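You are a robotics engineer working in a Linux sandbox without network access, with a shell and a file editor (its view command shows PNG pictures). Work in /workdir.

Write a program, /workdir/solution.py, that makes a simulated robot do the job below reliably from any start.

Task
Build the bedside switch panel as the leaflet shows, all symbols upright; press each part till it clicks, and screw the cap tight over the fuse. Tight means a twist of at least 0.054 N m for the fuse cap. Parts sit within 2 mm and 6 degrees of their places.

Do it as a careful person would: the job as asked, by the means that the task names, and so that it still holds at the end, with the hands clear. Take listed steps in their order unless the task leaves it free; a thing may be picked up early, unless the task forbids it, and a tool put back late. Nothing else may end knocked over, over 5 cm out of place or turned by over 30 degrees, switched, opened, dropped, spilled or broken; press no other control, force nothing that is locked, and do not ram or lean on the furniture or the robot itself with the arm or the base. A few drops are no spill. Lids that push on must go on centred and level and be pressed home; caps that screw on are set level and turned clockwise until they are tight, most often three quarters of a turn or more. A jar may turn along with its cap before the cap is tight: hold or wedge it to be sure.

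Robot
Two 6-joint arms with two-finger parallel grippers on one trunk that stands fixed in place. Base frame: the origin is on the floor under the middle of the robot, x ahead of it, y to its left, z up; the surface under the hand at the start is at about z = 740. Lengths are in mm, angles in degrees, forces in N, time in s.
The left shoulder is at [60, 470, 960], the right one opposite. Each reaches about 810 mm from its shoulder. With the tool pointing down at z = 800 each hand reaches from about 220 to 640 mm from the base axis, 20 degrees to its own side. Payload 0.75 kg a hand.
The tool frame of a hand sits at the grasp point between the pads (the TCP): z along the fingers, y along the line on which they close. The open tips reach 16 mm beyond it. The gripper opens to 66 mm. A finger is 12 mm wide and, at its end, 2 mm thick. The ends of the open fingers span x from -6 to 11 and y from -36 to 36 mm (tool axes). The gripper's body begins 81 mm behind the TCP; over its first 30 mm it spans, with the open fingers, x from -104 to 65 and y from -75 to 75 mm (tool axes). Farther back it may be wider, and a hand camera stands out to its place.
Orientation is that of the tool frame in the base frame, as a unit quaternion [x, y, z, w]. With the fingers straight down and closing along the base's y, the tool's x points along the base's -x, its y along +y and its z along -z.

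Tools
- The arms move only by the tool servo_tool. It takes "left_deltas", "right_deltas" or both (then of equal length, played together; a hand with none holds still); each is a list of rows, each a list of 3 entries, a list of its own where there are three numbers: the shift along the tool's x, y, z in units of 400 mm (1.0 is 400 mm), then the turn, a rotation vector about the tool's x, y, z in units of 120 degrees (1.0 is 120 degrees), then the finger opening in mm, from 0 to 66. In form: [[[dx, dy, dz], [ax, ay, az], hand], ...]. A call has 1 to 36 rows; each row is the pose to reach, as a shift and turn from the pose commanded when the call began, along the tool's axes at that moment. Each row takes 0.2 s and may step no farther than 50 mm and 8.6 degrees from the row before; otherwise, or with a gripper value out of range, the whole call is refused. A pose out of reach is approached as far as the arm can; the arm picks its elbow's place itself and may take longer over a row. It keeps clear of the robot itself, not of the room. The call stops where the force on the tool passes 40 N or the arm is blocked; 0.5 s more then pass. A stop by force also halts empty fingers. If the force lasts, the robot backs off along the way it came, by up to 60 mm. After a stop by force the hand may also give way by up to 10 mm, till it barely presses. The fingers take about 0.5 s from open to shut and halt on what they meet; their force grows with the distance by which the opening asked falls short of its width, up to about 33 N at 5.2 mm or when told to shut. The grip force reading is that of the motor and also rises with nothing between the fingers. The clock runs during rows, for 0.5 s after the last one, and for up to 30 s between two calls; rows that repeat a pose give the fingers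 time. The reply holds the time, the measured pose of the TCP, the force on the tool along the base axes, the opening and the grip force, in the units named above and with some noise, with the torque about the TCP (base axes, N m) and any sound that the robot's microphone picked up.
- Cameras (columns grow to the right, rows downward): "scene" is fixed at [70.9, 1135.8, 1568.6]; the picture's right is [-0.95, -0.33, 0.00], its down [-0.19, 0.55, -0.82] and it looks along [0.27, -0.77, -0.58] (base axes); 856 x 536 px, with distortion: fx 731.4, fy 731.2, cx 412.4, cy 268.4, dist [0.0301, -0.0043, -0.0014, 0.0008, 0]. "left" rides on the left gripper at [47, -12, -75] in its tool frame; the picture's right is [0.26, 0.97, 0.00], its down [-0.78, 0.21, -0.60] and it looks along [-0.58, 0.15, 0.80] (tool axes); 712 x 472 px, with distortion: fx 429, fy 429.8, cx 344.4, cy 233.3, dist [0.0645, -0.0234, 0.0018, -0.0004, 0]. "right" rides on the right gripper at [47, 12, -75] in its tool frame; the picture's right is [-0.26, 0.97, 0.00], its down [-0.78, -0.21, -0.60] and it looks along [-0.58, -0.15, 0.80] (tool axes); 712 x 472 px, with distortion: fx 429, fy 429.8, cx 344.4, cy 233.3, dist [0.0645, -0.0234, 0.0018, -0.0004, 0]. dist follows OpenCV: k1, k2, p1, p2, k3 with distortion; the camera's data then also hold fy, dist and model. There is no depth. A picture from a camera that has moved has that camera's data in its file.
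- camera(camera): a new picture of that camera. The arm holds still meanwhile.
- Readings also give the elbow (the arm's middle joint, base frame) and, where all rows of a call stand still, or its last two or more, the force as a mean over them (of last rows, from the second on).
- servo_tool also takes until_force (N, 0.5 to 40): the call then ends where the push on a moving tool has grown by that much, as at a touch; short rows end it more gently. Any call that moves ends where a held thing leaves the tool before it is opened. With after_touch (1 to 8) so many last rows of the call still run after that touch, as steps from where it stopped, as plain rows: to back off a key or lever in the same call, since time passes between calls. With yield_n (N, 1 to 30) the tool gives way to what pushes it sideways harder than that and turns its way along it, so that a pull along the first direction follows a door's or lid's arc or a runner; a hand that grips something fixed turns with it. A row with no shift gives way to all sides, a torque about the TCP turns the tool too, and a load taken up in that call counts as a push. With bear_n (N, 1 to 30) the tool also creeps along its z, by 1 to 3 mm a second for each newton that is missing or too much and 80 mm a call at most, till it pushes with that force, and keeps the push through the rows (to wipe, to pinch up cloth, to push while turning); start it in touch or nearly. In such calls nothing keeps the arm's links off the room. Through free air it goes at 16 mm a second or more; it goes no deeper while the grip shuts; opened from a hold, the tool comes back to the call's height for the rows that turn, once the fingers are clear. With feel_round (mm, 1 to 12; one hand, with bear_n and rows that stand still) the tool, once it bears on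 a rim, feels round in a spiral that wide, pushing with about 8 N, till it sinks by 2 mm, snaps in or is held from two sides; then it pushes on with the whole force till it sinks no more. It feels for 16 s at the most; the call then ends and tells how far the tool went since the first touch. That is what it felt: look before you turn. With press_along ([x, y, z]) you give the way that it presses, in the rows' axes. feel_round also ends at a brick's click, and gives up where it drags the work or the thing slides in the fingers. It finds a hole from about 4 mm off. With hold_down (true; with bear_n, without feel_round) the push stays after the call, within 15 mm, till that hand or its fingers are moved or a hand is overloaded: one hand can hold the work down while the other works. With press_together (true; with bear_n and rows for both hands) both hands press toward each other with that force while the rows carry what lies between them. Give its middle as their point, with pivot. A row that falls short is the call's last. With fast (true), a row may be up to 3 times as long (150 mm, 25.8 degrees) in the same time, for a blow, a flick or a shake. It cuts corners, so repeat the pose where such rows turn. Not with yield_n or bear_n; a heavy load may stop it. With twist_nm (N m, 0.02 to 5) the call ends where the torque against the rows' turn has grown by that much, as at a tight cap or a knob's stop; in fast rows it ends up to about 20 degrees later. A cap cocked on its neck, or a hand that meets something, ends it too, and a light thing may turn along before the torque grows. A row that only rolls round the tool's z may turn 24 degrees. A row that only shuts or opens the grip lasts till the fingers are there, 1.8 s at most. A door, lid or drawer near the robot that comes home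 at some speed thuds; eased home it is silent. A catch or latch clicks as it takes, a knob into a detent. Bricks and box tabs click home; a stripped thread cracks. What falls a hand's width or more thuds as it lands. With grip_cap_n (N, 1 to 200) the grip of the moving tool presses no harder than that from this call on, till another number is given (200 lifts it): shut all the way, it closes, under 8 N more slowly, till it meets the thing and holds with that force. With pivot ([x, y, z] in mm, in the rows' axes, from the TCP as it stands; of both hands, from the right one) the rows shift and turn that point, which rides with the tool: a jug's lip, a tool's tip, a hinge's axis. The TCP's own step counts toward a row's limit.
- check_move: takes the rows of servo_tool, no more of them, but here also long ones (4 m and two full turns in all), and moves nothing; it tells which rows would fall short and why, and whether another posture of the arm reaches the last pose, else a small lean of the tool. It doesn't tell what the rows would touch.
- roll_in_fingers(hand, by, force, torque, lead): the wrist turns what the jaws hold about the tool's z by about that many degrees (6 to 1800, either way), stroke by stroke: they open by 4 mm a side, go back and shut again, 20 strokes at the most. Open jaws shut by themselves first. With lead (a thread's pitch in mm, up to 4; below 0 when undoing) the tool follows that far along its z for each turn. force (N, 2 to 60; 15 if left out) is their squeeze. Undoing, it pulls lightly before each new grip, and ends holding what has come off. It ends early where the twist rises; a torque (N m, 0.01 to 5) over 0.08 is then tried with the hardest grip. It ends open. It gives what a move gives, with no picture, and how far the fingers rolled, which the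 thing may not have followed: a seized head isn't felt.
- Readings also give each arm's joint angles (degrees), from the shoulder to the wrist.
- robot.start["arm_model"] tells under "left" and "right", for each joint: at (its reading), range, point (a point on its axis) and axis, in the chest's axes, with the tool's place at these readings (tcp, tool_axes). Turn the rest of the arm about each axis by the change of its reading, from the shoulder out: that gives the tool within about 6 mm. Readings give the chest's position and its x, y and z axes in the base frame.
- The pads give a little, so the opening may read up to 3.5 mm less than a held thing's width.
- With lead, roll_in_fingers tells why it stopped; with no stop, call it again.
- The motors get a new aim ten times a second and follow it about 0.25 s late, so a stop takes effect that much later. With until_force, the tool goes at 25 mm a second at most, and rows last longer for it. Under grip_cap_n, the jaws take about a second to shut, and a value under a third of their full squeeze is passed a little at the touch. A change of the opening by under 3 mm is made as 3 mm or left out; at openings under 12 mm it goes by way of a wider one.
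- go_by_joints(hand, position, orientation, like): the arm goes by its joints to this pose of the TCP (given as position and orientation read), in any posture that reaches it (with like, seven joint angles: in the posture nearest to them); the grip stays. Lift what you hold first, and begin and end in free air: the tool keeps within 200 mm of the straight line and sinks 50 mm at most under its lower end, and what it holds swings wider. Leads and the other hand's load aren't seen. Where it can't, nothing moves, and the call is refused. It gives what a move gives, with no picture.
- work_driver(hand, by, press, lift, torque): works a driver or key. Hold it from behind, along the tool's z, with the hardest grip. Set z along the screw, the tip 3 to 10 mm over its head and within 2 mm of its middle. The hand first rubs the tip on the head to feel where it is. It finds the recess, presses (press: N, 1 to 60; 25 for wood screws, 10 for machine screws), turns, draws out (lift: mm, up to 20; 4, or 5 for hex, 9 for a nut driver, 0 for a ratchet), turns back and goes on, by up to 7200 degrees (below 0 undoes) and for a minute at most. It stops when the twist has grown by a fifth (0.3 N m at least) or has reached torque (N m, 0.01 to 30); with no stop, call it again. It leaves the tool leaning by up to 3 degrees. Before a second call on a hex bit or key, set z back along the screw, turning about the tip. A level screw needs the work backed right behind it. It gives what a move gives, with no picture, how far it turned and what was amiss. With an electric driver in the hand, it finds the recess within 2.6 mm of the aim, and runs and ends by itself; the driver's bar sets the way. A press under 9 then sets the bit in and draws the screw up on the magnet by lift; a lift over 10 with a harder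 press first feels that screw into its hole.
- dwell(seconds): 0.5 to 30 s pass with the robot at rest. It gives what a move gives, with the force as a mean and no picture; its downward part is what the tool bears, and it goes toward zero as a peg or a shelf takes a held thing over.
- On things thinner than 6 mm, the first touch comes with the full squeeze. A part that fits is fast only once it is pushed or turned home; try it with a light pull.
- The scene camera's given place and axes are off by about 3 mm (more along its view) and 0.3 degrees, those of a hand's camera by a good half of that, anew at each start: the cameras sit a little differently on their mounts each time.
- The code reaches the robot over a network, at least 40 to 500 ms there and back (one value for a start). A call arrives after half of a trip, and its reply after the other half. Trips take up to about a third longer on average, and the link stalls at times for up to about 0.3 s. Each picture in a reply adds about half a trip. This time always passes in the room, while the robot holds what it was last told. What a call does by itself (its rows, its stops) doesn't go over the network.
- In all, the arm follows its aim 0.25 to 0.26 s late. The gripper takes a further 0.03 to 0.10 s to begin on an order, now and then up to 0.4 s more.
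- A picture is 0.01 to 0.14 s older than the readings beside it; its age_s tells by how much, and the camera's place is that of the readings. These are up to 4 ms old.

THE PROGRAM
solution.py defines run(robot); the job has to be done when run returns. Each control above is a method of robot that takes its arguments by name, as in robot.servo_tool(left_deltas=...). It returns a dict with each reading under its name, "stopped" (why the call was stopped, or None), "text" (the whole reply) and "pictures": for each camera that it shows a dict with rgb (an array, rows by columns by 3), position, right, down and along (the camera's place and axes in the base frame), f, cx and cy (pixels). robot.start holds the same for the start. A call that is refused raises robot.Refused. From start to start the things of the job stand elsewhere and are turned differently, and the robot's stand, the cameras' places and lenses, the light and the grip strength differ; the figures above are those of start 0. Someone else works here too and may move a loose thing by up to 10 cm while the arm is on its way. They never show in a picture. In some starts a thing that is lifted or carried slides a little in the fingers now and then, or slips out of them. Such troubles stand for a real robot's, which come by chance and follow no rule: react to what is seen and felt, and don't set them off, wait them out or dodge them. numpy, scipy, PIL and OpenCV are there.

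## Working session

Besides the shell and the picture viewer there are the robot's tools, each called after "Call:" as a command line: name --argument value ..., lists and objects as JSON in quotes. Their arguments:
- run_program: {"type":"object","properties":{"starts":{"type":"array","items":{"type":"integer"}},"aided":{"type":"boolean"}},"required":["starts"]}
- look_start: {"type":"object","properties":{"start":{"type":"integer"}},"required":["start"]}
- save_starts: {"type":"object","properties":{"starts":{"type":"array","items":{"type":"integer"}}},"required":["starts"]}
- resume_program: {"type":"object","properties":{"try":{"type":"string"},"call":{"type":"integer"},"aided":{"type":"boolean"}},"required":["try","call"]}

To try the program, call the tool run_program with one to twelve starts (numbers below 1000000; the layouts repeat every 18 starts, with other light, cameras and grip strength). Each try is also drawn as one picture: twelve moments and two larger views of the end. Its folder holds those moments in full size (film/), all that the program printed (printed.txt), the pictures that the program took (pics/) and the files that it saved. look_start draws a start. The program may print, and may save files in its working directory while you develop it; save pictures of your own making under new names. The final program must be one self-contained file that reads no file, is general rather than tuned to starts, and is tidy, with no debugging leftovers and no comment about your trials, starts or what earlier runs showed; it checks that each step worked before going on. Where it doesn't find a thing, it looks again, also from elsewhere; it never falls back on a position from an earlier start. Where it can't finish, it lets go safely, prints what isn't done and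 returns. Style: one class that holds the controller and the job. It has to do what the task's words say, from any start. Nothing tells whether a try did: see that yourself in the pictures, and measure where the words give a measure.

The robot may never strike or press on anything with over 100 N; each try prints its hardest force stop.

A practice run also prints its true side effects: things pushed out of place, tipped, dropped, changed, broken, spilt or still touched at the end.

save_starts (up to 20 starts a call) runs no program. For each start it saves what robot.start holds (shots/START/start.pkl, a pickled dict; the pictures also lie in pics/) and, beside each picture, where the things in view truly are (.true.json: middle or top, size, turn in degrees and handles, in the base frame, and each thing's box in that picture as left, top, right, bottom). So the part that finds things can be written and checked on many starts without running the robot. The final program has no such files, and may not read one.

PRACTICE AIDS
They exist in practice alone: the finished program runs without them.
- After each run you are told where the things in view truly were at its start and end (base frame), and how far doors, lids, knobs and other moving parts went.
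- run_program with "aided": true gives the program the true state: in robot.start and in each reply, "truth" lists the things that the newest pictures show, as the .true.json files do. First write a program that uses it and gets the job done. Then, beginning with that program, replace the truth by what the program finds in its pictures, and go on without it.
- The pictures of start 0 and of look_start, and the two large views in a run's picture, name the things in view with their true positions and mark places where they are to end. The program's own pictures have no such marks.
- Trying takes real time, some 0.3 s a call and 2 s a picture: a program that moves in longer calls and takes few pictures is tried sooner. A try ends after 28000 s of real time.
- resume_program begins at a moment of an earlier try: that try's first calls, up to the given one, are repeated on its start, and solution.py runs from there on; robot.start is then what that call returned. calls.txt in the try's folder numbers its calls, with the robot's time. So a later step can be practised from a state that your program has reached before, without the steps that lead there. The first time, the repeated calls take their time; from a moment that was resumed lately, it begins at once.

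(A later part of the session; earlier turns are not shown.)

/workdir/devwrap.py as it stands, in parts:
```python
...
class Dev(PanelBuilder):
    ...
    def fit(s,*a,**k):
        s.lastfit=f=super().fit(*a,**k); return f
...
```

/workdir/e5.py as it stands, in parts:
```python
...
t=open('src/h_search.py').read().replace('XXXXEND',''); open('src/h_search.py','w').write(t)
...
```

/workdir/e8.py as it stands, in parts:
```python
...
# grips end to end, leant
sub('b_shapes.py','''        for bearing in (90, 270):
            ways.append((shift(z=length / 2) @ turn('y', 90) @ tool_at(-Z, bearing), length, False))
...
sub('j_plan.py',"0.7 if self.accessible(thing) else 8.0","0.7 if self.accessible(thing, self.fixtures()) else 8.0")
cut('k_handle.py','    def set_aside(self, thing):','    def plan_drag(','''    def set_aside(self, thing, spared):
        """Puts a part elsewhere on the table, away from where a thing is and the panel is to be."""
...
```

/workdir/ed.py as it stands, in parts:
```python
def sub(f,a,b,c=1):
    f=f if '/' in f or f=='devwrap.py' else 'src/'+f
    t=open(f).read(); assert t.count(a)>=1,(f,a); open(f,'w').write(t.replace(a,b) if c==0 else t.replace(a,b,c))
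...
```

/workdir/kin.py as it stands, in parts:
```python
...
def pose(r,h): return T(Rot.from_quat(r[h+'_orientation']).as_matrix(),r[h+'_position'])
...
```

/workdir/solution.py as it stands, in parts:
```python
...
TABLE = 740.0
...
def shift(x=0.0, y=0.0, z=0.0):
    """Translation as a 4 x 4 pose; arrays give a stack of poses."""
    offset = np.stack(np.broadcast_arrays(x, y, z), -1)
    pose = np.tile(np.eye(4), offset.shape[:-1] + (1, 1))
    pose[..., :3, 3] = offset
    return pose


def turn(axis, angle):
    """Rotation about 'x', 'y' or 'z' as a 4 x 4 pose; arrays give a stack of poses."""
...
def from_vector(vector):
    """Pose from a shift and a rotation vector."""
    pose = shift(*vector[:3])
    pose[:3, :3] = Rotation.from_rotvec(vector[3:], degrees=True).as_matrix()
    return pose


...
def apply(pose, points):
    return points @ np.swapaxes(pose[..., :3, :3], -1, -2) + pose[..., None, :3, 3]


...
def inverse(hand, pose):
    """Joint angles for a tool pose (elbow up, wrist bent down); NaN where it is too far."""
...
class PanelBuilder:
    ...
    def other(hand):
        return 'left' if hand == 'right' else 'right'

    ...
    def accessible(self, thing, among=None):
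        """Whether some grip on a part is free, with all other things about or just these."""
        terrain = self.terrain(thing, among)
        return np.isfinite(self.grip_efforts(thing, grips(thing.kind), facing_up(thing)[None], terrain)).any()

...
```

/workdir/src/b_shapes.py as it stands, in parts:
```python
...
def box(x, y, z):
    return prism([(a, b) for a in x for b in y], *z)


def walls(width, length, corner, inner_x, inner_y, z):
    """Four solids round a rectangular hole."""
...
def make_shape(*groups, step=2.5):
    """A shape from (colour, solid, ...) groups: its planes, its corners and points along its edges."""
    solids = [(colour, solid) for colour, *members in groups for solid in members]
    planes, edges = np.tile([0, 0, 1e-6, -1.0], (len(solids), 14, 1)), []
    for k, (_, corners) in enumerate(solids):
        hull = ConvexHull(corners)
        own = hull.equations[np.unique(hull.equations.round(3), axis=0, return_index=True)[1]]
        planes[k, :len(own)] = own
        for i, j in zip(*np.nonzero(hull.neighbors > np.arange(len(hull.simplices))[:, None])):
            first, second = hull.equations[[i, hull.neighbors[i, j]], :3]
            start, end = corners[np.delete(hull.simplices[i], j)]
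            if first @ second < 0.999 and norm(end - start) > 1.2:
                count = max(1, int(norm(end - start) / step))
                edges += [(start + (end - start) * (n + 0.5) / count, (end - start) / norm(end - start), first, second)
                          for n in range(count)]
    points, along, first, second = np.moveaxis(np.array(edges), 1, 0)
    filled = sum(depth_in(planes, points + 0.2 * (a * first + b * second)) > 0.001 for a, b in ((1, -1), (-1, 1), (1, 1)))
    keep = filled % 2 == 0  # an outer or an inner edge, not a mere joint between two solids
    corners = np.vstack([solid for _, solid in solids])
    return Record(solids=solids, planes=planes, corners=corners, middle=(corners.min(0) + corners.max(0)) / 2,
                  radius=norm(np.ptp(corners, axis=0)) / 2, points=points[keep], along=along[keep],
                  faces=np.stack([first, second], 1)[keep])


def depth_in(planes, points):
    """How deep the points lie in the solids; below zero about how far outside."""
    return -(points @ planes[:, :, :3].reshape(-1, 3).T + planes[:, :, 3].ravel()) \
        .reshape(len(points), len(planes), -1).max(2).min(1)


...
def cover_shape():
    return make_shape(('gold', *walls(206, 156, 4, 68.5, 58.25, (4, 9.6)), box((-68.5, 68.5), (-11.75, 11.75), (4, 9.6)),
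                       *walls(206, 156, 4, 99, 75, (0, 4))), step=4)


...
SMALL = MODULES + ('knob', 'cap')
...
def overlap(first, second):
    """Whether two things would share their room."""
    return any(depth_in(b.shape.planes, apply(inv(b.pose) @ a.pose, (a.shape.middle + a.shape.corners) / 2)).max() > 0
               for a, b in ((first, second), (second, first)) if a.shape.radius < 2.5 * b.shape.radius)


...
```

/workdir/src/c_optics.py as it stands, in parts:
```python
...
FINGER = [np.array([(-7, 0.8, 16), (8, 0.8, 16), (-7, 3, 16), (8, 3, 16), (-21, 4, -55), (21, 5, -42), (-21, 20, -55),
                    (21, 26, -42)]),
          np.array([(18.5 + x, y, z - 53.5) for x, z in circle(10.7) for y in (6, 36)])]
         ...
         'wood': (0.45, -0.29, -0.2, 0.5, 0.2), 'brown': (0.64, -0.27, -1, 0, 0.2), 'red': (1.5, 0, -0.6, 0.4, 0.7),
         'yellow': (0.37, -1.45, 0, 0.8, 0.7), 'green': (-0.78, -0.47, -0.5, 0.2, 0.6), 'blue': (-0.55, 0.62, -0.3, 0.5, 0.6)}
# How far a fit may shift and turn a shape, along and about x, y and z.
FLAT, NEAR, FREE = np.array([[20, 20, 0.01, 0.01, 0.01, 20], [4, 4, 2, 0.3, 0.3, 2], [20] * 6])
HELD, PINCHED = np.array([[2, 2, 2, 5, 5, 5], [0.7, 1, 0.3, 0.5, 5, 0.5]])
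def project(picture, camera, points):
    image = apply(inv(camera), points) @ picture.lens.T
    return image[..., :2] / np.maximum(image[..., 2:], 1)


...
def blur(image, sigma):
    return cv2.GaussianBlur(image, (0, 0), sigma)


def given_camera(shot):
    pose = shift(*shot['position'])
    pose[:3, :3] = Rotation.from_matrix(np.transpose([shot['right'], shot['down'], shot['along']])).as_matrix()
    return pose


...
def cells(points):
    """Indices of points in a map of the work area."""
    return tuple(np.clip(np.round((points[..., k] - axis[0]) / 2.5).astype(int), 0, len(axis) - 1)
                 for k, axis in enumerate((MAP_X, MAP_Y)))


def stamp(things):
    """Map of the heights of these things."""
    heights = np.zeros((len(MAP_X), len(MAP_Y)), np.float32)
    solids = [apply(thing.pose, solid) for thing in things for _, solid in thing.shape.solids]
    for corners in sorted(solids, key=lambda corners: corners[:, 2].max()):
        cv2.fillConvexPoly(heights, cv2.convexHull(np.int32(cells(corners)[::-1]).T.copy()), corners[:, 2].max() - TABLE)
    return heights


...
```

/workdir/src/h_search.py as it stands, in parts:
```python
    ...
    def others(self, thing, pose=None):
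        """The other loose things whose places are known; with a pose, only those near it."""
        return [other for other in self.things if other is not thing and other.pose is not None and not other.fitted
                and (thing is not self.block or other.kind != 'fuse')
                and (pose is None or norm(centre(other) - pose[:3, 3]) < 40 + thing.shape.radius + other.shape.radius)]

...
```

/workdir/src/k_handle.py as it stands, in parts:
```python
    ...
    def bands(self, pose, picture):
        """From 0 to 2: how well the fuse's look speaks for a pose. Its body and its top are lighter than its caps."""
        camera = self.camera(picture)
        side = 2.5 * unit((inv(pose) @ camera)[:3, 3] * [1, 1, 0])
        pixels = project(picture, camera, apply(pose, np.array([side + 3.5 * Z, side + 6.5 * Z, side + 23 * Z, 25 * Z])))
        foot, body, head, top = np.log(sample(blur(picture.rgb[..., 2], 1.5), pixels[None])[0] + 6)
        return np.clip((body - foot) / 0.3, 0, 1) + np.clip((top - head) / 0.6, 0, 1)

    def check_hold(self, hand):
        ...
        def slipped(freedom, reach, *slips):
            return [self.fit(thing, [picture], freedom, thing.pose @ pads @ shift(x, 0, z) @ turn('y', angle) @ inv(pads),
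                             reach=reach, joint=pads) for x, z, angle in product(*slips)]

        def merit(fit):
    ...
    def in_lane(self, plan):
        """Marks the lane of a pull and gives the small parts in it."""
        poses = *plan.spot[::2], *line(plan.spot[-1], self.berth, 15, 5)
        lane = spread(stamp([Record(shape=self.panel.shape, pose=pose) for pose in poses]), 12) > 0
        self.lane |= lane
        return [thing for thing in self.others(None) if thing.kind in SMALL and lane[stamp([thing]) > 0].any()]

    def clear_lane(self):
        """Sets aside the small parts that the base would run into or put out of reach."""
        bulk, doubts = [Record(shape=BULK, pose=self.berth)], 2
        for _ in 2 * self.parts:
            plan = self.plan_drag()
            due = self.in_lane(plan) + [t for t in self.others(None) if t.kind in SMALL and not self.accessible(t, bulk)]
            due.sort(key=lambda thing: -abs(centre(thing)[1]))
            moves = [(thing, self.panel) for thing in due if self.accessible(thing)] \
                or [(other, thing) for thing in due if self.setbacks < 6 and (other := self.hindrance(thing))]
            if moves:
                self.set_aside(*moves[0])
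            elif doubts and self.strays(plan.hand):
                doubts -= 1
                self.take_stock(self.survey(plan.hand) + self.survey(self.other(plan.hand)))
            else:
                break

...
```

```bash
cd /workdir; cat src/d_0init.py src/d_motion.py src/e_look.py src/f_fit.py src/g_calibrate.py
```

```text
class PanelBuilder:
    """Controller and job."""

    def __init__(self, robot):
        self.robot, self.random = robot, np.random.default_rng(0)
        self.snaps = self.pops = 0  # how often a part was heard to click home and to spring loose
        self.arms = {hand: Record(errors=0 * ERROR_SPREAD, opening=66.0, held=None, parked=False, barred=[])
                     for hand in SIDE}
        self.note(robot.start)
        for hand, arm in self.arms.items():
            arm.mount = inv(arm.read) @ given_camera(robot.start['pictures'][hand])
            self.lose_aim(hand)
        self.panel, self.block = new_thing('base'), new_thing('block')
        self.parts = [new_thing(kind, seat) for kind, seat in LEAFLET]
        self.things = [self.panel, self.block, *self.parts]
        self.clutter = stamp([]) + 80  # how high unknown things may stand
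        self.mat = stamp([]) > 0  # where things may be put down
        self.brim = np.inf  # the y from which on the table may be pale
        self.lane = stamp([]) > 0  # what has to stay free for the base to pass
        self.sightings = []  # of big parts, on which the arms are calibrated
        self.moored = False  # whether the base has come to where it is worked on
        self.setbacks = 0  # in the present step; the more there were, the more its plans vary
        self.blocked = None  # a part for which no grip was free
        self.seen = None  # the panel's pose as the working arm last saw it, that arm's errors included
        self.berth = None  # where the panel is to go, till it is there

    def part(self, kind):
        return next(thing for thing in self.things if thing.kind == kind)

    # ------------------------------------------------------------ moving

    def note(self, reply):
        """Takes in the readings of a reply."""
        self.reply = reply
        sounds = ' '.join(re.findall('heard: .*', reply['text']))
        self.snaps += sounds.count('snap') + sounds.count('click')
        self.pops += sounds.count('pop')
        for hand, arm in self.arms.items():
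            pose = shift(*reply[hand + '_position'])
            pose[:3, :3] = Rotation.from_quat(reply[hand + '_orientation']).as_matrix()
            arm.read, arm.q = pose, inverse(hand, pose)
            arm.width, arm.force = reply[hand + '_gripper_width'], np.array(reply[hand + '_contact_force'])
            arm.twist = -pose[:3, 2] @ reply[hand + '_wrist_torque']
            if arm.held:
                arm.held.pose = self.tool(hand) @ inv(arm.grip)

    @staticmethod
    def other(hand):
        return 'left' if hand == 'right' else 'right'

    def tool(self, hand):
        arm = self.arms[hand]
        return true_tool(hand, arm.errors, arm.q)

    def angles(self, hand, pose):
        return read_angles(hand, self.arms[hand].errors, pose)

    def send(self, hand, aims, opening=None, **options):
        """Plays aims (poses as the robot reads them) in rows that it accepts. False if it was stopped."""
        arm = self.arms[hand]
        arm.opening = arm.opening if opening is None else float(opening)
        poses = []
        for last, aim in zip([arm.aim] + aims, aims):
            poses += list(line(last, aim, 48, 8.3))
        while poses:
            now, poses = poses[:36], poses[36:]
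            steps = to_vector(inv(arm.aim) @ np.array(now))
            rows = [[(step[:3] / 400).tolist(), (step[3:] / 120).tolist(), arm.opening] for step in steps]
            self.note(self.robot.servo_tool(**{hand + '_deltas': rows}, **options))
            arm.aim = now[-1]
            short = re.findall(r'out of reach.*?row (\d+)', self.reply['text'])
            arm.barred += [inverse(hand, now[int(row) - 1]) for row in short]
            halted = self.reply['stopped'] or short
            if halted:
                self.lose_aim(hand)
            if arm.held and arm.width < 0.6 * arm.hold - 0.5:
                arm.held.fallen, arm.held.checked, arm.held = True, False, None
                raise Setback('it slipped out of the fingers')
            if halted:
                return False
        return True

    def lose_aim(self, hand):
        """After a stop the robot's aim is about where the arm stands; the next moves will tell better."""
        arm = self.arms[hand]
        arm.aim, arm.doubt = arm.read, 1.0

    def follow(self, hand, path, opening=None, push=None, **options):
        """Moves through joint angles, leading each joint by its lag and by what it takes to push with some force."""
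        arm = self.arms[hand]
        aims, before, q, way = [], arm.q, arm.q, 0
        for goal, force in zip(path, np.broadcast_to(0 if push is None else push, (len(path), 3))):
            sag, band = joint_lag(goal)
            way = np.clip(way + (goal - q) / 0.12, -1, 1)
            aims.append(forward(hand, goal + sag + band * way + JOINT_GIVE * (levers(hand, goal) @ force)))
            q = goal
        if not self.send(hand, aims, opening, **options):
            return False
        if push is not None:
            arm.doubt = 1.0
        elif abs(arm.force[2]) < 12:
            aim = inverse(hand, arm.aim)
            gap = arm.q - (np.clip(before, aim - sag - band, aim - sag + band) if len(path) == 1 else q)
            arm.aim = forward(hand, aim + (arm.doubt if abs(gap).max() < 1 else 0.9) * gap)
            arm.doubt = max(0.3, arm.doubt * 0.65)
        return True

    def wiggle(self, hand, pose, down, across):
        """Pushes down at a pose while a sideways force goes round twice and dies away."""
        angles, sizes = np.arange(16) * np.pi / 4, across * np.interp(range(16), (0, 2, 10, 15), (0, 1, 1, 0))
        forces = np.c_[sizes * np.cos(angles), sizes * np.sin(angles), np.full(16, -down)]
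        return self.follow(hand, [self.angles(hand, pose)] * 16, push=forces)

    def slide(self, hand, pose, opening=None, step=25, **options):
        """Moves the tool straight to a true pose."""
        path = self.angles(hand, line(self.tool(hand), pose, step))
        if np.isnan(path).any():
            raise Setback('that is out of reach')
        return self.follow(hand, path, opening, **options)

    def travel(self, hand, pose, opening=None, parking=False):
        """Takes the tool to a true pose, over all that stands between, and no higher than need be."""
        arm, start = self.arms[hand], self.tool(hand)
        if not parking and not self.arms[self.other(hand)].parked:
            self.park(self.other(hand))
        arm.parked, heights, opening = parking, self.terrain(arm.held).wide, None if arm.held else opening
        points = [BODY_POINTS, finger_points(arm.width), finger_points(arm.opening if opening is None else opening)]
        points = np.vstack(points + ([apply(inv(arm.grip), foot_points(arm.held.shape))] if arm.held else []))
        mid = between(start, pose, 0.5)[:3, 3]
        inward = tool_at(shoulder(hand) + 400 * unit((mid - shoulder(hand)) * [1, 1, 0]) - 60 * Z, 180)
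        for via, level in product(([], [inward]), TABLE + np.arange(0, 200, 15)):
            stops = [shift(z=max(0, level - end[2, 3])) @ end for end in [start, *via, pose]]
            way = np.vstack([self.sweep(hand, *pair) for pair in zip(stops, stops[1:])])
            if (self.room(hand, way) > -4).all() and lowest(way, points, heights).min() > 4:
                break
        else:
            raise Setback('there is no free way')
        path = [line(start, stops[0], 20), way, line(stops[-1], pose, 15)]
        path = [leg for leg, last in zip(path, (start, None, stops[-1])) if last is None or apart(last, leg[-1])[0] > 1]
        if not self.follow(hand, self.angles(hand, np.vstack(path)), opening):
            raise Setback('the arm was stopped on its way')

    def sweep(self, hand, start, goal):
        """Poses from one to another with all joints turning evenly and the height changing evenly."""
        ends, errors = self.angles(hand, np.array([start, goal])), self.arms[hand].errors
        if np.isnan(ends).any():
            return goal[None] * np.nan
        way = forward(hand, np.linspace(*ends, 21))
        distance, angle = apart(way[:-1], way[1:])
        count = int(20 * max(distance.max() / 36, angle.max() / 7.6)) + 2
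        way = true_tool(hand, errors, np.linspace(*ends, count))
        way[:, 2, 3] = np.linspace(start[2, 3], goal[2, 3], count)
        return way[1:]

    def park(self, hand):
        """Takes a hand out of the way of the other."""
        self.travel(hand, tool_at([330, SIDE[hand] * 520, 980], 180), 66, parking=True)

    def settle(self, hand, pose, within=1.0, tries=4, **options):
        """Slides to a pose and corrects till the fingertips are that near it. False if they land on something."""
        for _ in range(tries):
            if not self.slide(hand, pose, **options) or self.miss(hand, pose)[2] > 4.5:
                return False
            if norm(self.miss(hand, pose) * [1, 1, 0.7]) < within:
                break
        return True

    def miss(self, hand, tool):
        """How far the fingertips are from where they would be with the tool at this pose."""
        return ((self.tool(hand) - tool) @ [0, 0, TIP, 1])[:3]

    def fingers(self, hand, opening, **options):
        """Sets the fingers and waits for them."""
        self.send(hand, [self.arms[hand].aim] * 3, opening, **options)
        return self.arms[hand].width

    # ------------------------------------------------------------ pictures

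    def camera(self, picture):
        """True pose of the camera that took a picture."""
        if picture.hand not in self.arms:
            return picture.given
        arm = self.arms[picture.hand]
        return true_tool(picture.hand, arm.errors, picture.q) @ arm.mount @ from_vector(arm.errors[12:])

    def snap(self, hand):
        return self.develop(hand, self.robot.camera(camera=hand)['pictures'][hand])

    def develop(self, hand, shot):
        """A picture freed of distortion, with a mask of what the fingers leave to be seen."""
        lens = np.array([[shot['f'], 0, shot['cx']], [0, shot['fy'], shot['cy']], [0, 0, 1]])
        rgb = cv2.undistort(np.float32(shot['rgb']) + 1, lens, np.array(shot['dist']))
        tone = np.float16(tones(rgb))
        picture = Record(hand=hand, lens=lens, rgb=np.uint8(blur(rgb, 0.6) * 0.996), tone=tone, given=given_camera(shot))
        packed = cache(lambda colour: cv2.dilate(np.uint8(255 * likeness(np.float32(tone), colour)), np.ones((3, 3))))
        picture.likes = lambda colour: packed(colour) / np.float32(255)
        picture.mask = cv2.erode(np.float32(rgb[..., 0] > 0.99), np.ones((9, 9)), borderValue=0)
        if hand in self.arms:
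            arm = self.arms[hand]
            picture.q = inverse(hand, picture.given @ inv(arm.mount))
            for solid, side in product(FINGER, (-1, 1)):
                corners = project(picture, arm.mount @ from_vector(arm.errors[12:]),
                                  (solid + arm.width / 2 * Y) * [1, side, 1])
                cv2.fillConvexPoly(picture.mask, cv2.convexHull(np.int32(corners)), 0)
            if not arm.held:
                picture.mask = cv2.erode(picture.mask, np.ones((21, 21)))
        return picture

    def look(self, hand, point, distance, bearing=None, lean=-10):
        """A picture of a point from about this distance, bearing and lean; None if the arm can't take one."""
        arm = self.arms[hand]
        bearings, leans = (grid.ravel() for grid in np.meshgrid(np.arange(0, 360, 15), np.arange(-30, 31, 10)))
        sight = apply(arm.mount, np.array([0, -0.25, 0.97]) * distance)[0]
        poses = tool_at(point, bearings, leans) @ shift(*(TIP * Z - sight))
        cost = self.effort(hand, poses, 66, self.terrain(), 20) + abs(leans - lean) / 30
        cost += abs(self.angles(hand, poses) - arm.q).sum(-1) / 300 if bearing is None \
            else abs(wrap(bearings - bearing)) / 40
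        if not np.isfinite(cost).any():
            return None
        self.travel(hand, poses[np.nanargmin(cost)], 66)
        picture = self.snap(hand)
        if arm.held:
            picture.mask *= 1 - self.covered(picture, [arm.held])
        return picture

    def survey(self, hand, skew=0):
        """Pictures of a hand's half of the table."""
        side = SIDE[hand]
        pictures = [self.look(hand, [x, side * y, TABLE], 340, 180 + side * (skew - (470 - y) / 12)) for x, y in SURVEY]
        return [picture for picture in pictures if picture]

    def views(self, hand, point, distance, turns):
        """Pictures of a point from several sides, given as turns from the way that the arm comes, and leans."""
        way = shoulder(hand) - point
        pictures = [self.look(hand, point, distance, np.degrees(np.arctan2(way[1], way[0])) + angle, lean)
                    for angle, lean in turns]
        return [picture for picture in pictures if picture]

    # ------------------------------------------------------------ fitting shapes to edges

    def seen_edges(self, picture, camera, thing, pose, others=()):
        """Indices of the edge points of a thing that nothing known hides from the camera."""
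        shape = thing.shape
        ways = unit((inv(pose) @ camera)[:3, 3] - shape.points)
        facing = np.einsum('nfk,nk->nf', shape.faces, ways) > 0.03
        rounded = (shape.faces[:, 0] * shape.faces[:, 1]).sum(-1) > 0.6
        index = np.nonzero((~rounded | (facing[:, 0] != facing[:, 1]))
                           & shows(picture, project(picture, camera, apply(pose, shape.points))))[0]
        for planes, place in [(shape.planes, pose)] + [(other.shape.planes, other.pose) for other in others]:
            move = inv(place) @ pose
            hits = cast(planes, apply(move, shape.points[index]), ways[index] @ move[:3, :3].T, 0.15)
            index = index[np.isinf(hits).all(1)]
        return index

    def match_edges(self, picture, camera, shape, pose, index, reach, hub):
        """For edge points: how a small move of the thing about a hub shifts each across its edge, how far off the
        picture has that edge (pixels), and how distinct it is there."""
        points = apply(pose, shape.points[index])
        at = project(picture, camera, points)
        along = unit(project(picture, camera, points + 0.1 * shape.along[index] @ pose[:3, :3].T) - at)
        across = along @ [[0, 1], [-1, 0]]
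        rates = np.stack([((project(picture, camera, points + 0.01 * axis) - at) * across).sum(-1) / 0.01
                          for axis in (X, Y, Z)], -1)
        rates = np.c_[rates, np.radians(np.cross(points - hub, rates))]
        steps = np.arange(-int(2.5 * reach) - 3, int(2.5 * reach) + 3.1, 0.5)
        profile = sum(sample(picture.rgb, at[:, None] + steps[:, None] * across[:, None] + k * along[:, None])
                      for k in (-2, 0, 2)) / 3
        slope = norm(profile[:, 2:] - profile[:, :-2], axis=-1)
        low, peak, high, steps = slope[:, :-2], slope[:, 1:-1], slope[:, 2:], steps[2:-2]
        merit = (peak > low) * (peak >= high) * peak / (peak + 8) * np.exp(-0.3 * (steps / reach) ** 2)
        best = np.arange(len(at)), merit.argmax(1)
        low, peak, high = low[best], peak[best], high[best]
        offset = steps[best[1]] + np.clip(0.25 * (low - high) / np.minimum(low - 2 * peak + high, -1e-6), -1, 1)
        return rates, offset, (merit[best] > 0) * peak ** 2 / (peak ** 2 + 36)

    def fit(self, thing, pictures, freedom=FLAT, pose=None, others=(), reach=5.0, joint=None):
        """Shifts and turns a thing's shape onto its edges in pictures. freedom: the spread allowed along and about
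        x, y and z, or the axes of a joint on the thing. Gives the pose, the share of edges met, their number and
        the fit's stiffness."""
        pose = start = thing.pose if pose is None else pose
        pivot, axes = (0 * Z, np.eye(3)) if joint is None else (joint[:3, 3], (pose @ joint)[:3, :3])
        axes = np.kron(np.eye(2), axes)
        cameras, stiff = [self.camera(picture) for picture in pictures], axes / np.square(freedom) @ axes.T
        for count, reach in enumerate(np.geomspace(reach, 1, 9)):
            if count in (0, 5):
                seen = [self.seen_edges(p, c, thing, pose, others) for p, c in zip(pictures, cameras)]
            hub = apply(pose, pivot)[0]
            parts = [self.match_edges(p, c, thing.shape, pose, index, reach, hub)
                     for p, c, index in zip(pictures, cameras, seen) if len(index)]
            if not parts:
                return Record(pose=start, share=0.0, count=0, stiff=stiff)
            rates, offset, weight = (np.concatenate(part) for part in zip(*parts))
            gone = np.r_[hub - apply(start, pivot)[0], to_vector(pose @ inv(start))[3:]]
            step = np.zeros(6)
            for _ in range(4):
                pull = rates.T * weight / (1 + ((offset - rates @ step) / (0.6 * reach)) ** 2) / (2 * reach ** 2)
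                step = np.linalg.solve(pull @ rates + stiff, pull @ offset - stiff @ gone)
            pose = shift(*hub) @ from_vector(step) @ shift(*-hub) @ pose
        return Record(pose=pose, share=(weight * (abs(offset) < 1.2)).mean(), count=len(weight), stiff=pull @ rates)

    # ------------------------------------------------------------ calibration

    def sight(self, picture, thing, pose):
        """How a big part lies before a camera, if its edges show that well."""
        fit = self.fit(thing, [picture], FREE, pose, reach=7)
        fit = self.fit(thing, [picture], FREE, fit.pose, reach=2.5)
        if fit.share < 0.5 or fit.count < 0.2 * len(thing.shape.points):
            return []
        spread = 4 * inv(fit.stiff + 1e-3 * np.eye(6)) + np.diag([0.3] * 3 + [0.07] * 3) ** 2
        return [Record(hand=picture.hand, q=picture.q, thing=thing, seen=inv(self.camera(picture)) @ fit.pose,
                       weight=inv(np.linalg.cholesky(spread)))]

    def calibrate(self, sightings):
        """Sets the arms' errors and the big parts' places so that the sightings agree. Gives each one's misfit."""
        things = list({id(sighting.thing): sighting.thing for sighting in sightings}.values())
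        count = 2 * len(ERROR_SPREAD)

        def misfits(values):
            for arm, errors in zip(self.arms.values(), values[:count].reshape(2, -1)):
                arm.errors = errors * ERROR_SPREAD
            for thing, (x, y, yaw) in zip(things, values[count:].reshape(-1, 3)):
                thing.pose = shift(x, y, TABLE) @ turn('z', yaw)
            seen = np.array([self.camera(s) @ s.seen for s in sightings])
            held = np.array([s.thing.pose for s in sightings])
            gaps = np.c_[(seen - held)[:, :3, 3], to_vector(seen @ inv(held))[:, 3:]]
            gaps = np.einsum('nij,nj->ni', [s.weight for s in sightings], gaps)
            sizes = norm(gaps, axis=1, keepdims=True) + 1e-6
            return np.r_[(gaps * np.sqrt(np.log1p((sizes / limit) ** 2)) * limit / sizes).ravel(), values[:count]]

        values = np.concatenate([arm.errors / ERROR_SPREAD for arm in self.arms.values()]
                                + [[*thing.pose[:2, 3], heading(thing.pose)] for thing in things])
        for limit in (30, 4):
            values = least_squares(misfits, values, method='lm', ftol=1e-3).x
        return norm(misfits(values)[:-count].reshape(-1, 6), axis=1)

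    def calibrate_by(self, pictures, things, rough=False):
        """Calibrates on the big parts in these pictures; rough if the cameras may still be degrees off.
        Gives the sightings that agree and their share."""
        sightings = []
        for picture, thing in product(pictures, things):
            if len(self.seen_edges(picture, self.camera(picture), thing, thing.pose)) > 0.2 * len(thing.shape.points):
                poses = [thing.pose]
                if rough:
                    yaws = heading(thing.pose) + np.arange(-9, 10, 3)
                    poses = [pose for _, pose in self.search(thing, [picture], square(centre(thing), 50), yaws=yaws)]
                sightings += self.sight(picture, thing, poses[0]) if poses else []
        if not sightings:
            raise Setback('the big parts are not to be seen')
        misfits = self.calibrate(sightings + self.sightings)
        good = [sighting for sighting, misfit in zip(sightings, misfits) if misfit < 4]
        return good, len(good) / len(sightings)

    def keep(self, sightings):
        """Keeps sightings for later calibrations, each tied to its part as that lies now."""
        places = {id(sighting.thing): Record(pose=sighting.thing.pose) for sighting in sightings}
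        for sighting in sightings:
            sighting.thing = places[id(sighting.thing)]
        self.sightings += sightings
```

```bash
cd /workdir; cat src/h_search.py; cat mk.py
```

```text
    # ------------------------------------------------------------ finding things by their colours

    def flatten(self, picture, image, xs, ys, height):
        """An image that belongs to a picture, as it falls on a level grid."""
        grid = np.array([[0, xs[1] - xs[0], xs[0]], [ys[1] - ys[0], 0, ys[0]], [0, 0, TABLE + height], [0, 0, 1]])
        return cv2.warpPerspective(image, picture.lens @ inv(self.camera(picture))[:3] @ grid, (len(ys), len(xs)),
                                   flags=cv2.INTER_LINEAR | cv2.WARP_INVERSE_MAP)

    def covered(self, picture, things):
        """Mask of the pixels that these things cover."""
        mask, camera = np.zeros_like(picture.mask), self.camera(picture)
        for thing in things:
            corners = apply(thing.pose, thing.shape.corners)
            if apply(inv(camera), corners)[:, 2].min() > 10:
                cv2.fillConvexPoly(mask, cv2.convexHull(np.int32(project(picture, camera, corners))), 1)
        return mask

    def search(self, thing, pictures, region, others=(), odd=False, yaws=None, aloft=False):
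        """Likely poses of a part in a region (x from, x to, y from, y to) as (score, pose), best first.
        odd: it may have fallen; aloft: it lies on the panel."""
        kind, shape = thing.kind, thing.shape
        step = np.clip(shape.radius / 10, 1.2, 4)
        half = int((shape.radius + 10) / step)
        span = np.arange(-half, half + 1) * step
        xs, ys = (np.arange(low + span[0], high - span[0], step) for low, high in (region[:2], region[2:]))
        pictures = [p for p in pictures if self.flatten(p, p.mask, xs[::4], ys[::4], 0).any()]
        masks = [p.mask * (1 - self.covered(p, [o for o in others if o.kind not in FLOORS])) for p in pictures]
        floors = [self.covered(p, [o for o in others if o.kind in FLOORS]) for p in pictures]

        @cache
        def layer(colour, height):
            total, seen = np.full((2, len(xs), len(ys)), 0.01, np.float32) * np.float32([0.3, 1])[:, None, None]
            for picture, mask, floor in zip(pictures, masks, floors):
                likes = picture.likes(colour)
                if colour == 'mat' and floor.any():
                    likes = np.maximum(likes, floor * np.max([picture.likes(c) for c in ('gold', 'wood', 'slate')], 0))
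                likes = self.flatten(picture, mask * likes, xs, ys, height)
                if ys[-1] > self.brim:
                    pale = self.flatten(picture, mask * picture.likes('pale'), xs, ys, height) * (ys > self.brim)
                    likes = np.maximum(likes, pale) if colour == 'mat' else likes * (1 - pale)
                total += likes
                seen += self.flatten(picture, mask, xs, ys, height)
            return total / seen

        def share(group, angle):
            spin = cv2.getRotationMatrix2D((half, half), float(angle), 1)
            return sum(cv2.filter2D(image, -1, cv2.warpAffine(np.float32(spots), spin, spots.shape))
                       for spots, image in group)[half:-half, half:-half]

        found = []
        lifts = (20, 45, 58, 68) if aloft else (0, 10) if kind in ROUND or odd and kind in MODULES else (0,)
        for rest, lift in product(rests(thing, odd), lifts):
            heights, solids = top_view(shape, rest, span, span)
            colours, levels = np.array([colour for colour, _ in shape.solids])[solids], np.round(heights / 5) * 5 + lift
            ring = abs(ndimage.distance_transform_edt(heights < 0) * step - 6) < 3.5
            around = 1 - layer(colours[heights == heights.max()][0], levels.max()) if aloft \
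                else np.maximum(layer('mat', lift), layer('mat', levels.max()))
            groups = [[(ring / ring.sum(), around)]]
            for colour in set(colours[heights > 0]):
                own = (colours == colour) & (heights > 0)
                spots = [own & (levels == level) for level in set(levels[own])]
                spots = [spot for spot in spots if spot.sum() > 0.15 * own.sum()]
                groups.append([(spot / np.sum(spots), layer(colour, levels[spot][0])) for spot in spots])
            angles = np.arange(0, 360, 4 if shape.radius > 50 else 10) if yaws is None else yaws
            angles = angles[:1] if kind in ROUND and rest[2, 2] > 0.99 else angles
            scores = np.array([np.prod([share(group, angle) + 0.15 for group in groups], 0) for angle in angles])
            best = scores.max(0) ** (1 / len(groups)) - 0.15
            for i, j in zip(*np.nonzero((best > (0.55 if kind == 'cap' else 0.33)) & (best == ndimage.maximum_filter(best, half)))):
                place = shift(xs[half + i], ys[half + j], TABLE + lift) @ turn('z', angles[scores[:, i, j].argmax()])
                trial = Record(shape=shape, pose=place @ rest)
                under = np.array([[*place[:2, 3], TABLE + 7]])
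                gap = min((-depth_in(o.shape.planes, apply(inv(o.pose), under))[0] for o in others if o.kind in FLOORS),
                          default=99)
                borne = aloft or gap < (4 if lift else 14 if 0.5 < rest[2, 2] < 0.9 else np.inf)
                if borne and not any(overlap(trial, other) for other in others if other.shape.radius > shape.radius / 2):
                    found.append((best[i, j], trial.pose))
        return sorted(found, key=lambda item: -item[0])

    def others(self, thing, pose=None):
        """The other loose things whose places are known; with a pose, only those near it."""
        return [other for other in self.things if other is not thing and other.pose is not None and not other.fitted
                and (thing is not self.block or other.kind != 'fuse')
                and (pose is None or norm(centre(other) - pose[:3, 3]) < 40 + thing.shape.radius + other.shape.radius)]

    def ribs(self, pose, pictures):
        """From -1 to 1: how the knob's look speaks for a pose. Its side is striped along its axis; its ends are plain."""
        lying, votes = abs(pose[2, 2]) < 0.5, []
        angles = np.arctan2(pose[2, 1], pose[2, 0]) + np.linspace(-1, 1, 25) * (0.6 if lying else np.pi)
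        rings = [(11, 4), (11, 7), (11, 10)] if lying else [(radius, 15 * (pose[2, 2] > 0)) for radius in (6, 7, 8)]
        points = np.array([prism(radius * np.c_[np.cos(angles), np.sin(angles)], z) for radius, z in rings])
        for picture in pictures:
            pixels = project(picture, self.camera(picture), apply(pose, points))
            if shows(picture, pixels.reshape(-1, 2)).all():
                light = np.log(sample(picture.rgb, pixels).mean(-1) + 6)
                stripes, rest = np.diff(light.mean(0)).std(), np.diff(light - light.mean(0)).std()
                votes.append(np.clip((stripes - 2 * rest) / 0.04 if lying else 0.6 - stripes / 0.12, -1, 1))
        return np.mean(votes) if votes else 0.0

    def fit_near(self, thing, pictures, pose):
        """Fits a lying thing near a pose; a big one, whose parallel edges can mislead, from several beginnings."""
        others = self.others(thing, pose)
        best = self.fit(thing, pictures, FLAT, pose, others, reach=6)
        for x, y, yaw in sorted(product((0, -9, 9), (0, -9, 9), (0, -6, 6)), key=norm)[1:]:
            if best.share > 0.8 or thing.shape.radius < 50 or len(pictures) > 3:
                break
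            fit = self.fit(thing, pictures, FLAT, pose @ shift(x, y) @ turn('z', yaw), others, reach=7)
            best = max(best, fit, key=lambda fit: fit.share * min(fit.count, 100))
        if thing.kind == 'knob':
            best.share += 0.2 * self.ribs(best.pose, pictures)
        return best

    def trials(self, thing, pictures, region, odd=False, slack=0.0):
        """Poses that colours and edges speak for, as (merit, pose), best first; slack lets in poorer ones."""
        trials = []
        for score, pose in self.search(thing, pictures, region, self.others(thing), odd)[:20]:
            if trials and max(merit for merit, _ in trials) > 2 * score + 1.7 + slack:
                break
            fit = self.fit_near(thing, pictures, pose)
            if fit.count > 10 and fit.share > min(0.45 - slack / 8, 1.2 - score):
                trials.append((2 * score + 2 * fit.share * fit.count / (fit.count + 30), fit.pose))
        return sorted(trials, key=lambda trial: -trial[0])

    def find(self, thing, pictures, region, odd=False):
        """Gives a thing its likeliest pose in a region. False if none is good enough."""
        if thing.kind == 'fuse' and not thing.fallen:
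            return self.find(self.block, pictures, np.add(region, (-50, 50, -50, 50))) and self.find_fuse(pictures)
        trials = self.trials(thing, pictures, region, odd)
        if not trials:
            return False
        last, thing.pose = thing.pose, trials[0][1]
        if thing.known and last is not None:
            twins = thing.pose @ symmetries(thing)
            probes = [[0, 0], [0 if thing.kind in ROUND else 20, 0], [0, 20], [1, 1]]
            gaps = norm((twins - last) @ probes, axis=1).max(1)
            thing.pose, thing.known = twins[gaps.argmin()], gaps.min() < 8
        else:
            thing.known = False
        return True

    def share_out(self, pictures):
        """Finds all the modules that are not yet fitted, each at a place of its own."""
        things = [thing for thing in self.parts if thing.kind in MODULES and not thing.fitted]
        for thing in things:
            thing.pose, thing.known, thing.checked = None, False, False
        trials = [(merit, row, pose) for row, thing in enumerate(things)
                  for merit, pose in self.trials(thing, pictures, AREA, thing.fallen, 0.6)]
        places, poses, merits = [], {}, np.zeros((len(things), len(trials)))
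        for merit, row, pose in sorted(trials, key=lambda trial: -trial[0]):
            places.append(apply(pose, things[row].shape.middle)[0])
            column = (norm(np.subtract(places, places[-1]), axis=1) < 27).argmax()
            if not merits[row, column]:
                merits[row, column], poses[row, column] = merit, pose
        for row, column in zip(*linear_sum_assignment(merits, maximize=True)):
            things[row].pose = poses.get((row, column))

    def find_fuse(self, pictures):
        """Tells at which end of its block the fuse stands."""
        fuse = self.part('fuse')
        fit = max((self.fit(fuse, pictures, FLAT * [0.03, 0.03, 1, 1, 1, 0.001], self.block.pose @ shift(0, y, 4),
                            [self.block], reach=3) for y in (-44, 44)), key=lambda fit: fit.share * (fit.count > 10))
        if fit.share > 0.22:
            fuse.pose = fit.pose
        return fit.share > 0.22

    def stand_out(self, kind, pose, picture):
        """How well the marks of a kind of part show where they would be at a pose; None if that place is hidden."""
        (way, size, places), camera, tone = MARKS[kind], self.camera(picture), np.float32(picture.tone)
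        places, colour = np.array(places), SHAPES[kind].solids[-1][0]
        spot = box(np.linspace(-5, 5, 11), np.linspace(-3, 3, 9), [0]) if way is PATTERN \
            else prism([*circle(0.45 * size), *circle(0.85 * size)], 0)
        face = prism([*circle(5.5), *circle(7.5)], 0) if kind in ROUND \
            else box(np.linspace(-7, 7, 5), np.linspace(-18, 18, 13), places[:1, 2])
        face, marks = (project(picture, camera, apply(pose, points))
                       for points in (face, np.vstack(places[:, None] + spot)))
        facing = unit(camera[:3, 3] - pose[:3, 3]) @ pose[:3, 2] * (-1 if kind in ROUND else 1)
        if facing < 0.4 or not shows(picture, marks).all():
            return None
        plain, marks = np.median(sample(tone, face[None])[0, shows(picture, face)], 0), sample(tone, marks[None])[0]
        if likeness(np.r_[plain[:2], TONES[colour][3]], colour) < 0.03:
            return 0.0
        if way is PATTERN:
            return 3 * norm(marks - (spot + Z) @ np.linalg.lstsq(spot + Z, marks, rcond=None)[0], axis=1).mean()
        return (marks.mean(0) - plain) @ way

    def read_face(self, thing, picture):
        """Tells by its marks which part a thing is and which way round it lies. False if they don't show.
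        A reading that goes against an earlier one has to be borne out by another."""
        alike = next(group for group in (NARROW, WIDE, [thing.kind]) if thing.kind in group)
        flips = symmetries(thing)
        twins = [thing] + [part for part in self.parts if part.kind in alike and not part.fitted and part is not thing]
        readings = [(self.stand_out(twin.kind, pose, picture), twin, pose)
                    for twin, pose in product(twins, thing.pose @ flips)]
        readings = [reading for reading in readings if reading[0] is not None]
        if not readings:
            return False
        value, twin, pose = max(readings, key=lambda reading: reading[0])
        if thing.kind in ROUND:
            thing.pose, thing.known = pose if value > 0.2 else pose @ flips[1], True
        elif value > max(0.2, 2 * max((v for v, t, p in readings if t is twin and p is not pose), default=np.inf)):
            sure = not thing.known or twin is thing and apart(pose, thing.pose)[1] < 1
            thing.pose, thing.known, thing.checked = twin.pose, twin.known and sure, twin.checked
            twin.pose, twin.known, twin.checked = pose, sure, True
        else:
            return False
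        return True

"mk.py final | mk.py dev [stop=..] [resume=..] [script=file] [max=n]"
import sys,glob
src=''.join(open(f).read() for f in sorted(glob.glob('/workdir/src/*.py')))
if sys.argv[1]=='dev':
    o=dict(a.split('=') for a in sys.argv[2:])
    src+='\n'+open('/workdir/devwrap.py').read()+'\nSTOP_AT=%r; RESUME=%r; MAX_SETBACKS=%s; SCRIPT=None\n'%(o.get('stop'),o.get('resume'),o.get('max',6))+(open(o['script']).read() if 'script' in o else '')
compile(src,'solution.py','exec'); open('/workdir/solution.py','w').write(src); print(len(src.split('\n')),'lines')
```

```bash
cd /workdir; cp -r src src_bak_068; python3 - <<'E'
from ed import *
sub('b_shapes.py','''    filled = sum(depth_in(planes, points + 0.2 * (a * first + b * second)) > 0.001 for a, b in ((1, -1), (-1, 1), (1, 1)))
''','''    filled = sum(depth_in(planes, points + 0.2 * way) > 0.001
                 for way in (first - second, second - first, first + second))
''')
sub('b_shapes.py','''    return make_shape(('gold', *walls(206, 156, 4, 68.5, 58.25, (4, 9.6)), box((-68.5, 68.5), (-11.75, 11.75), (4, 9.6)),
                       *walls(206, 156, 4, 99, 75, (0, 4))), step=4)
''','''    z = (4, 9.6)
    return make_shape(('gold', *walls(206, 156, 4, 68.5, 58.25, z), box((-68.5, 68.5), (-11.75, 11.75), z),
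                       *walls(206, 156, 4, 99, 75, (0, 4))), step=4)
''')
sub('c_optics.py','''         'yellow': (0.37, -1.45, 0, 0.8, 0.7), 'green': (-0.78, -0.47, -0.5, 0.2, 0.6), 'blue': (-0.55, 0.62, -0.3, 0.5, 0.6)}
''','''         'yellow': (0.37, -1.45, 0, 0.8, 0.7), 'green': (-0.78, -0.47, -0.5, 0.2, 0.6),
         'blue': (-0.55, 0.62, -0.3, 0.5, 0.6)}
''')
sub('c_optics.py','''        cv2.fillConvexPoly(heights, cv2.convexHull(np.int32(cells(corners)[::-1]).T.copy()), corners[:, 2].max() - TABLE)
''','''        hull = cv2.convexHull(np.int32(cells(corners)[::-1]).T.copy())
        cv2.fillConvexPoly(heights, hull, corners[:, 2].max() - TABLE)
''')
sub('e_look.py','''        picture = Record(hand=hand, lens=lens, rgb=np.uint8(blur(rgb, 0.6) * 0.996), tone=tone, given=given_camera(shot))
''','''        picture = Record(hand=hand, lens=lens, rgb=np.uint8(blur(rgb, 0.6) * 0.996), tone=tone)
''')
sub('e_look.py','''        if hand in self.arms:
            arm = self.arms[hand]
            picture.q = inverse(hand, picture.given @ inv(arm.mount))
            for solid, side in product(FINGER, (-1, 1)):
                corners = project(picture, arm.mount @ from_vector(arm.errors[12:]),
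                                  (solid + arm.width / 2 * Y) * [1, side, 1])
                cv2.fillConvexPoly(picture.mask, cv2.convexHull(np.int32(corners)), 0)
            if not arm.held:
                picture.mask = cv2.erode(picture.mask, np.ones((21, 21)))
''','''        arm = self.arms[hand]
        picture.q = inverse(hand, given_camera(shot) @ inv(arm.mount))
        for solid, side in product(FINGER, (-1, 1)):
            corners = project(picture, arm.mount @ from_vector(arm.errors[12:]),
                              (solid + arm.width / 2 * Y) * [1, side, 1])
            cv2.fillConvexPoly(picture.mask, cv2.convexHull(np.int32(corners)), 0)
        if not arm.held:
            picture.mask = cv2.erode(picture.mask, np.ones((21, 21)))
''')
sub('e_look.py','''        if picture.hand not in self.arms:
            return picture.given
''','')
sub('h_search.py','''            for i, j in zip(*np.nonzero((best > (0.55 if kind == 'cap' else 0.33)) & (best == ndimage.maximum_filter(best, half)))):
''','''            peaks = (best > (0.55 if kind == 'cap' else 0.33)) & (best == ndimage.maximum_filter(best, half))
            for i, j in zip(*np.nonzero(peaks)):
''')
sub('h_search.py','''                if borne and not any(overlap(trial, other) for other in others if other.shape.radius > shape.radius / 2):
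''','''                if borne and not any(overlap(trial, o) for o in others if o.shape.radius > shape.radius / 2):
''')
sub('h_search.py','''        """From -1 to 1: how the knob's look speaks for a pose. Its side is striped along its axis; its ends are plain."""
''','''        """From -1 to 1: how the knob's look speaks for a pose. Its side is striped lengthwise; its ends are plain."""
''')
sub('k_handle.py','''        pixels = project(picture, camera, apply(pose, np.array([side + 3.5 * Z, side + 6.5 * Z, side + 23 * Z, 25 * Z])))
''','''        points = np.array([side + 3.5 * Z, side + 6.5 * Z, side + 23 * Z, 25 * Z])
        pixels = project(picture, camera, apply(pose, points))
''')
sub('k_handle.py','''            return [self.fit(thing, [picture], freedom, thing.pose @ pads @ shift(x, 0, z) @ turn('y', angle) @ inv(pads),
                             reach=reach, joint=pads) for x, z, angle in product(*slips)]
''','''            poses = [thing.pose @ pads @ shift(x, 0, z) @ turn('y', tilt) @ inv(pads) for x, z, tilt in product(*slips)]
            return [self.fit(thing, [picture], freedom, pose, reach=reach, joint=pads) for pose in poses]
''')
sub('k_handle.py','''            due = self.in_lane(plan) + [t for t in self.others(None) if t.kind in SMALL and not self.accessible(t, bulk)]
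''','''            due = self.in_lane(plan)
            due += [thing for thing in self.others(None) if thing.kind in SMALL and not self.accessible(thing, bulk)]
''')
E
awk 'length>120{print FILENAME": "FNR": "length}' src/*.py; grep -n "given\b" src/*.py devwrap.py; python3 mk.py final; python3 -m pyflakes solution.py 2>&1 | head; python3 mk.py dev max=14
```

```text
src/e_look.py:54:        """Pictures of a point from several sides, given as turns from the way that the arm comes, and leans."""
src/i_map.py:37:        Of the known things they hold all but one, or those given."""
src/i_map.py:51:        """How awkward each tool pose is for an arm: inf if it is out of reach or, given a terrain, blocked."""
2015 lines
python3.13: No module named pyflakes
2151 lines
```

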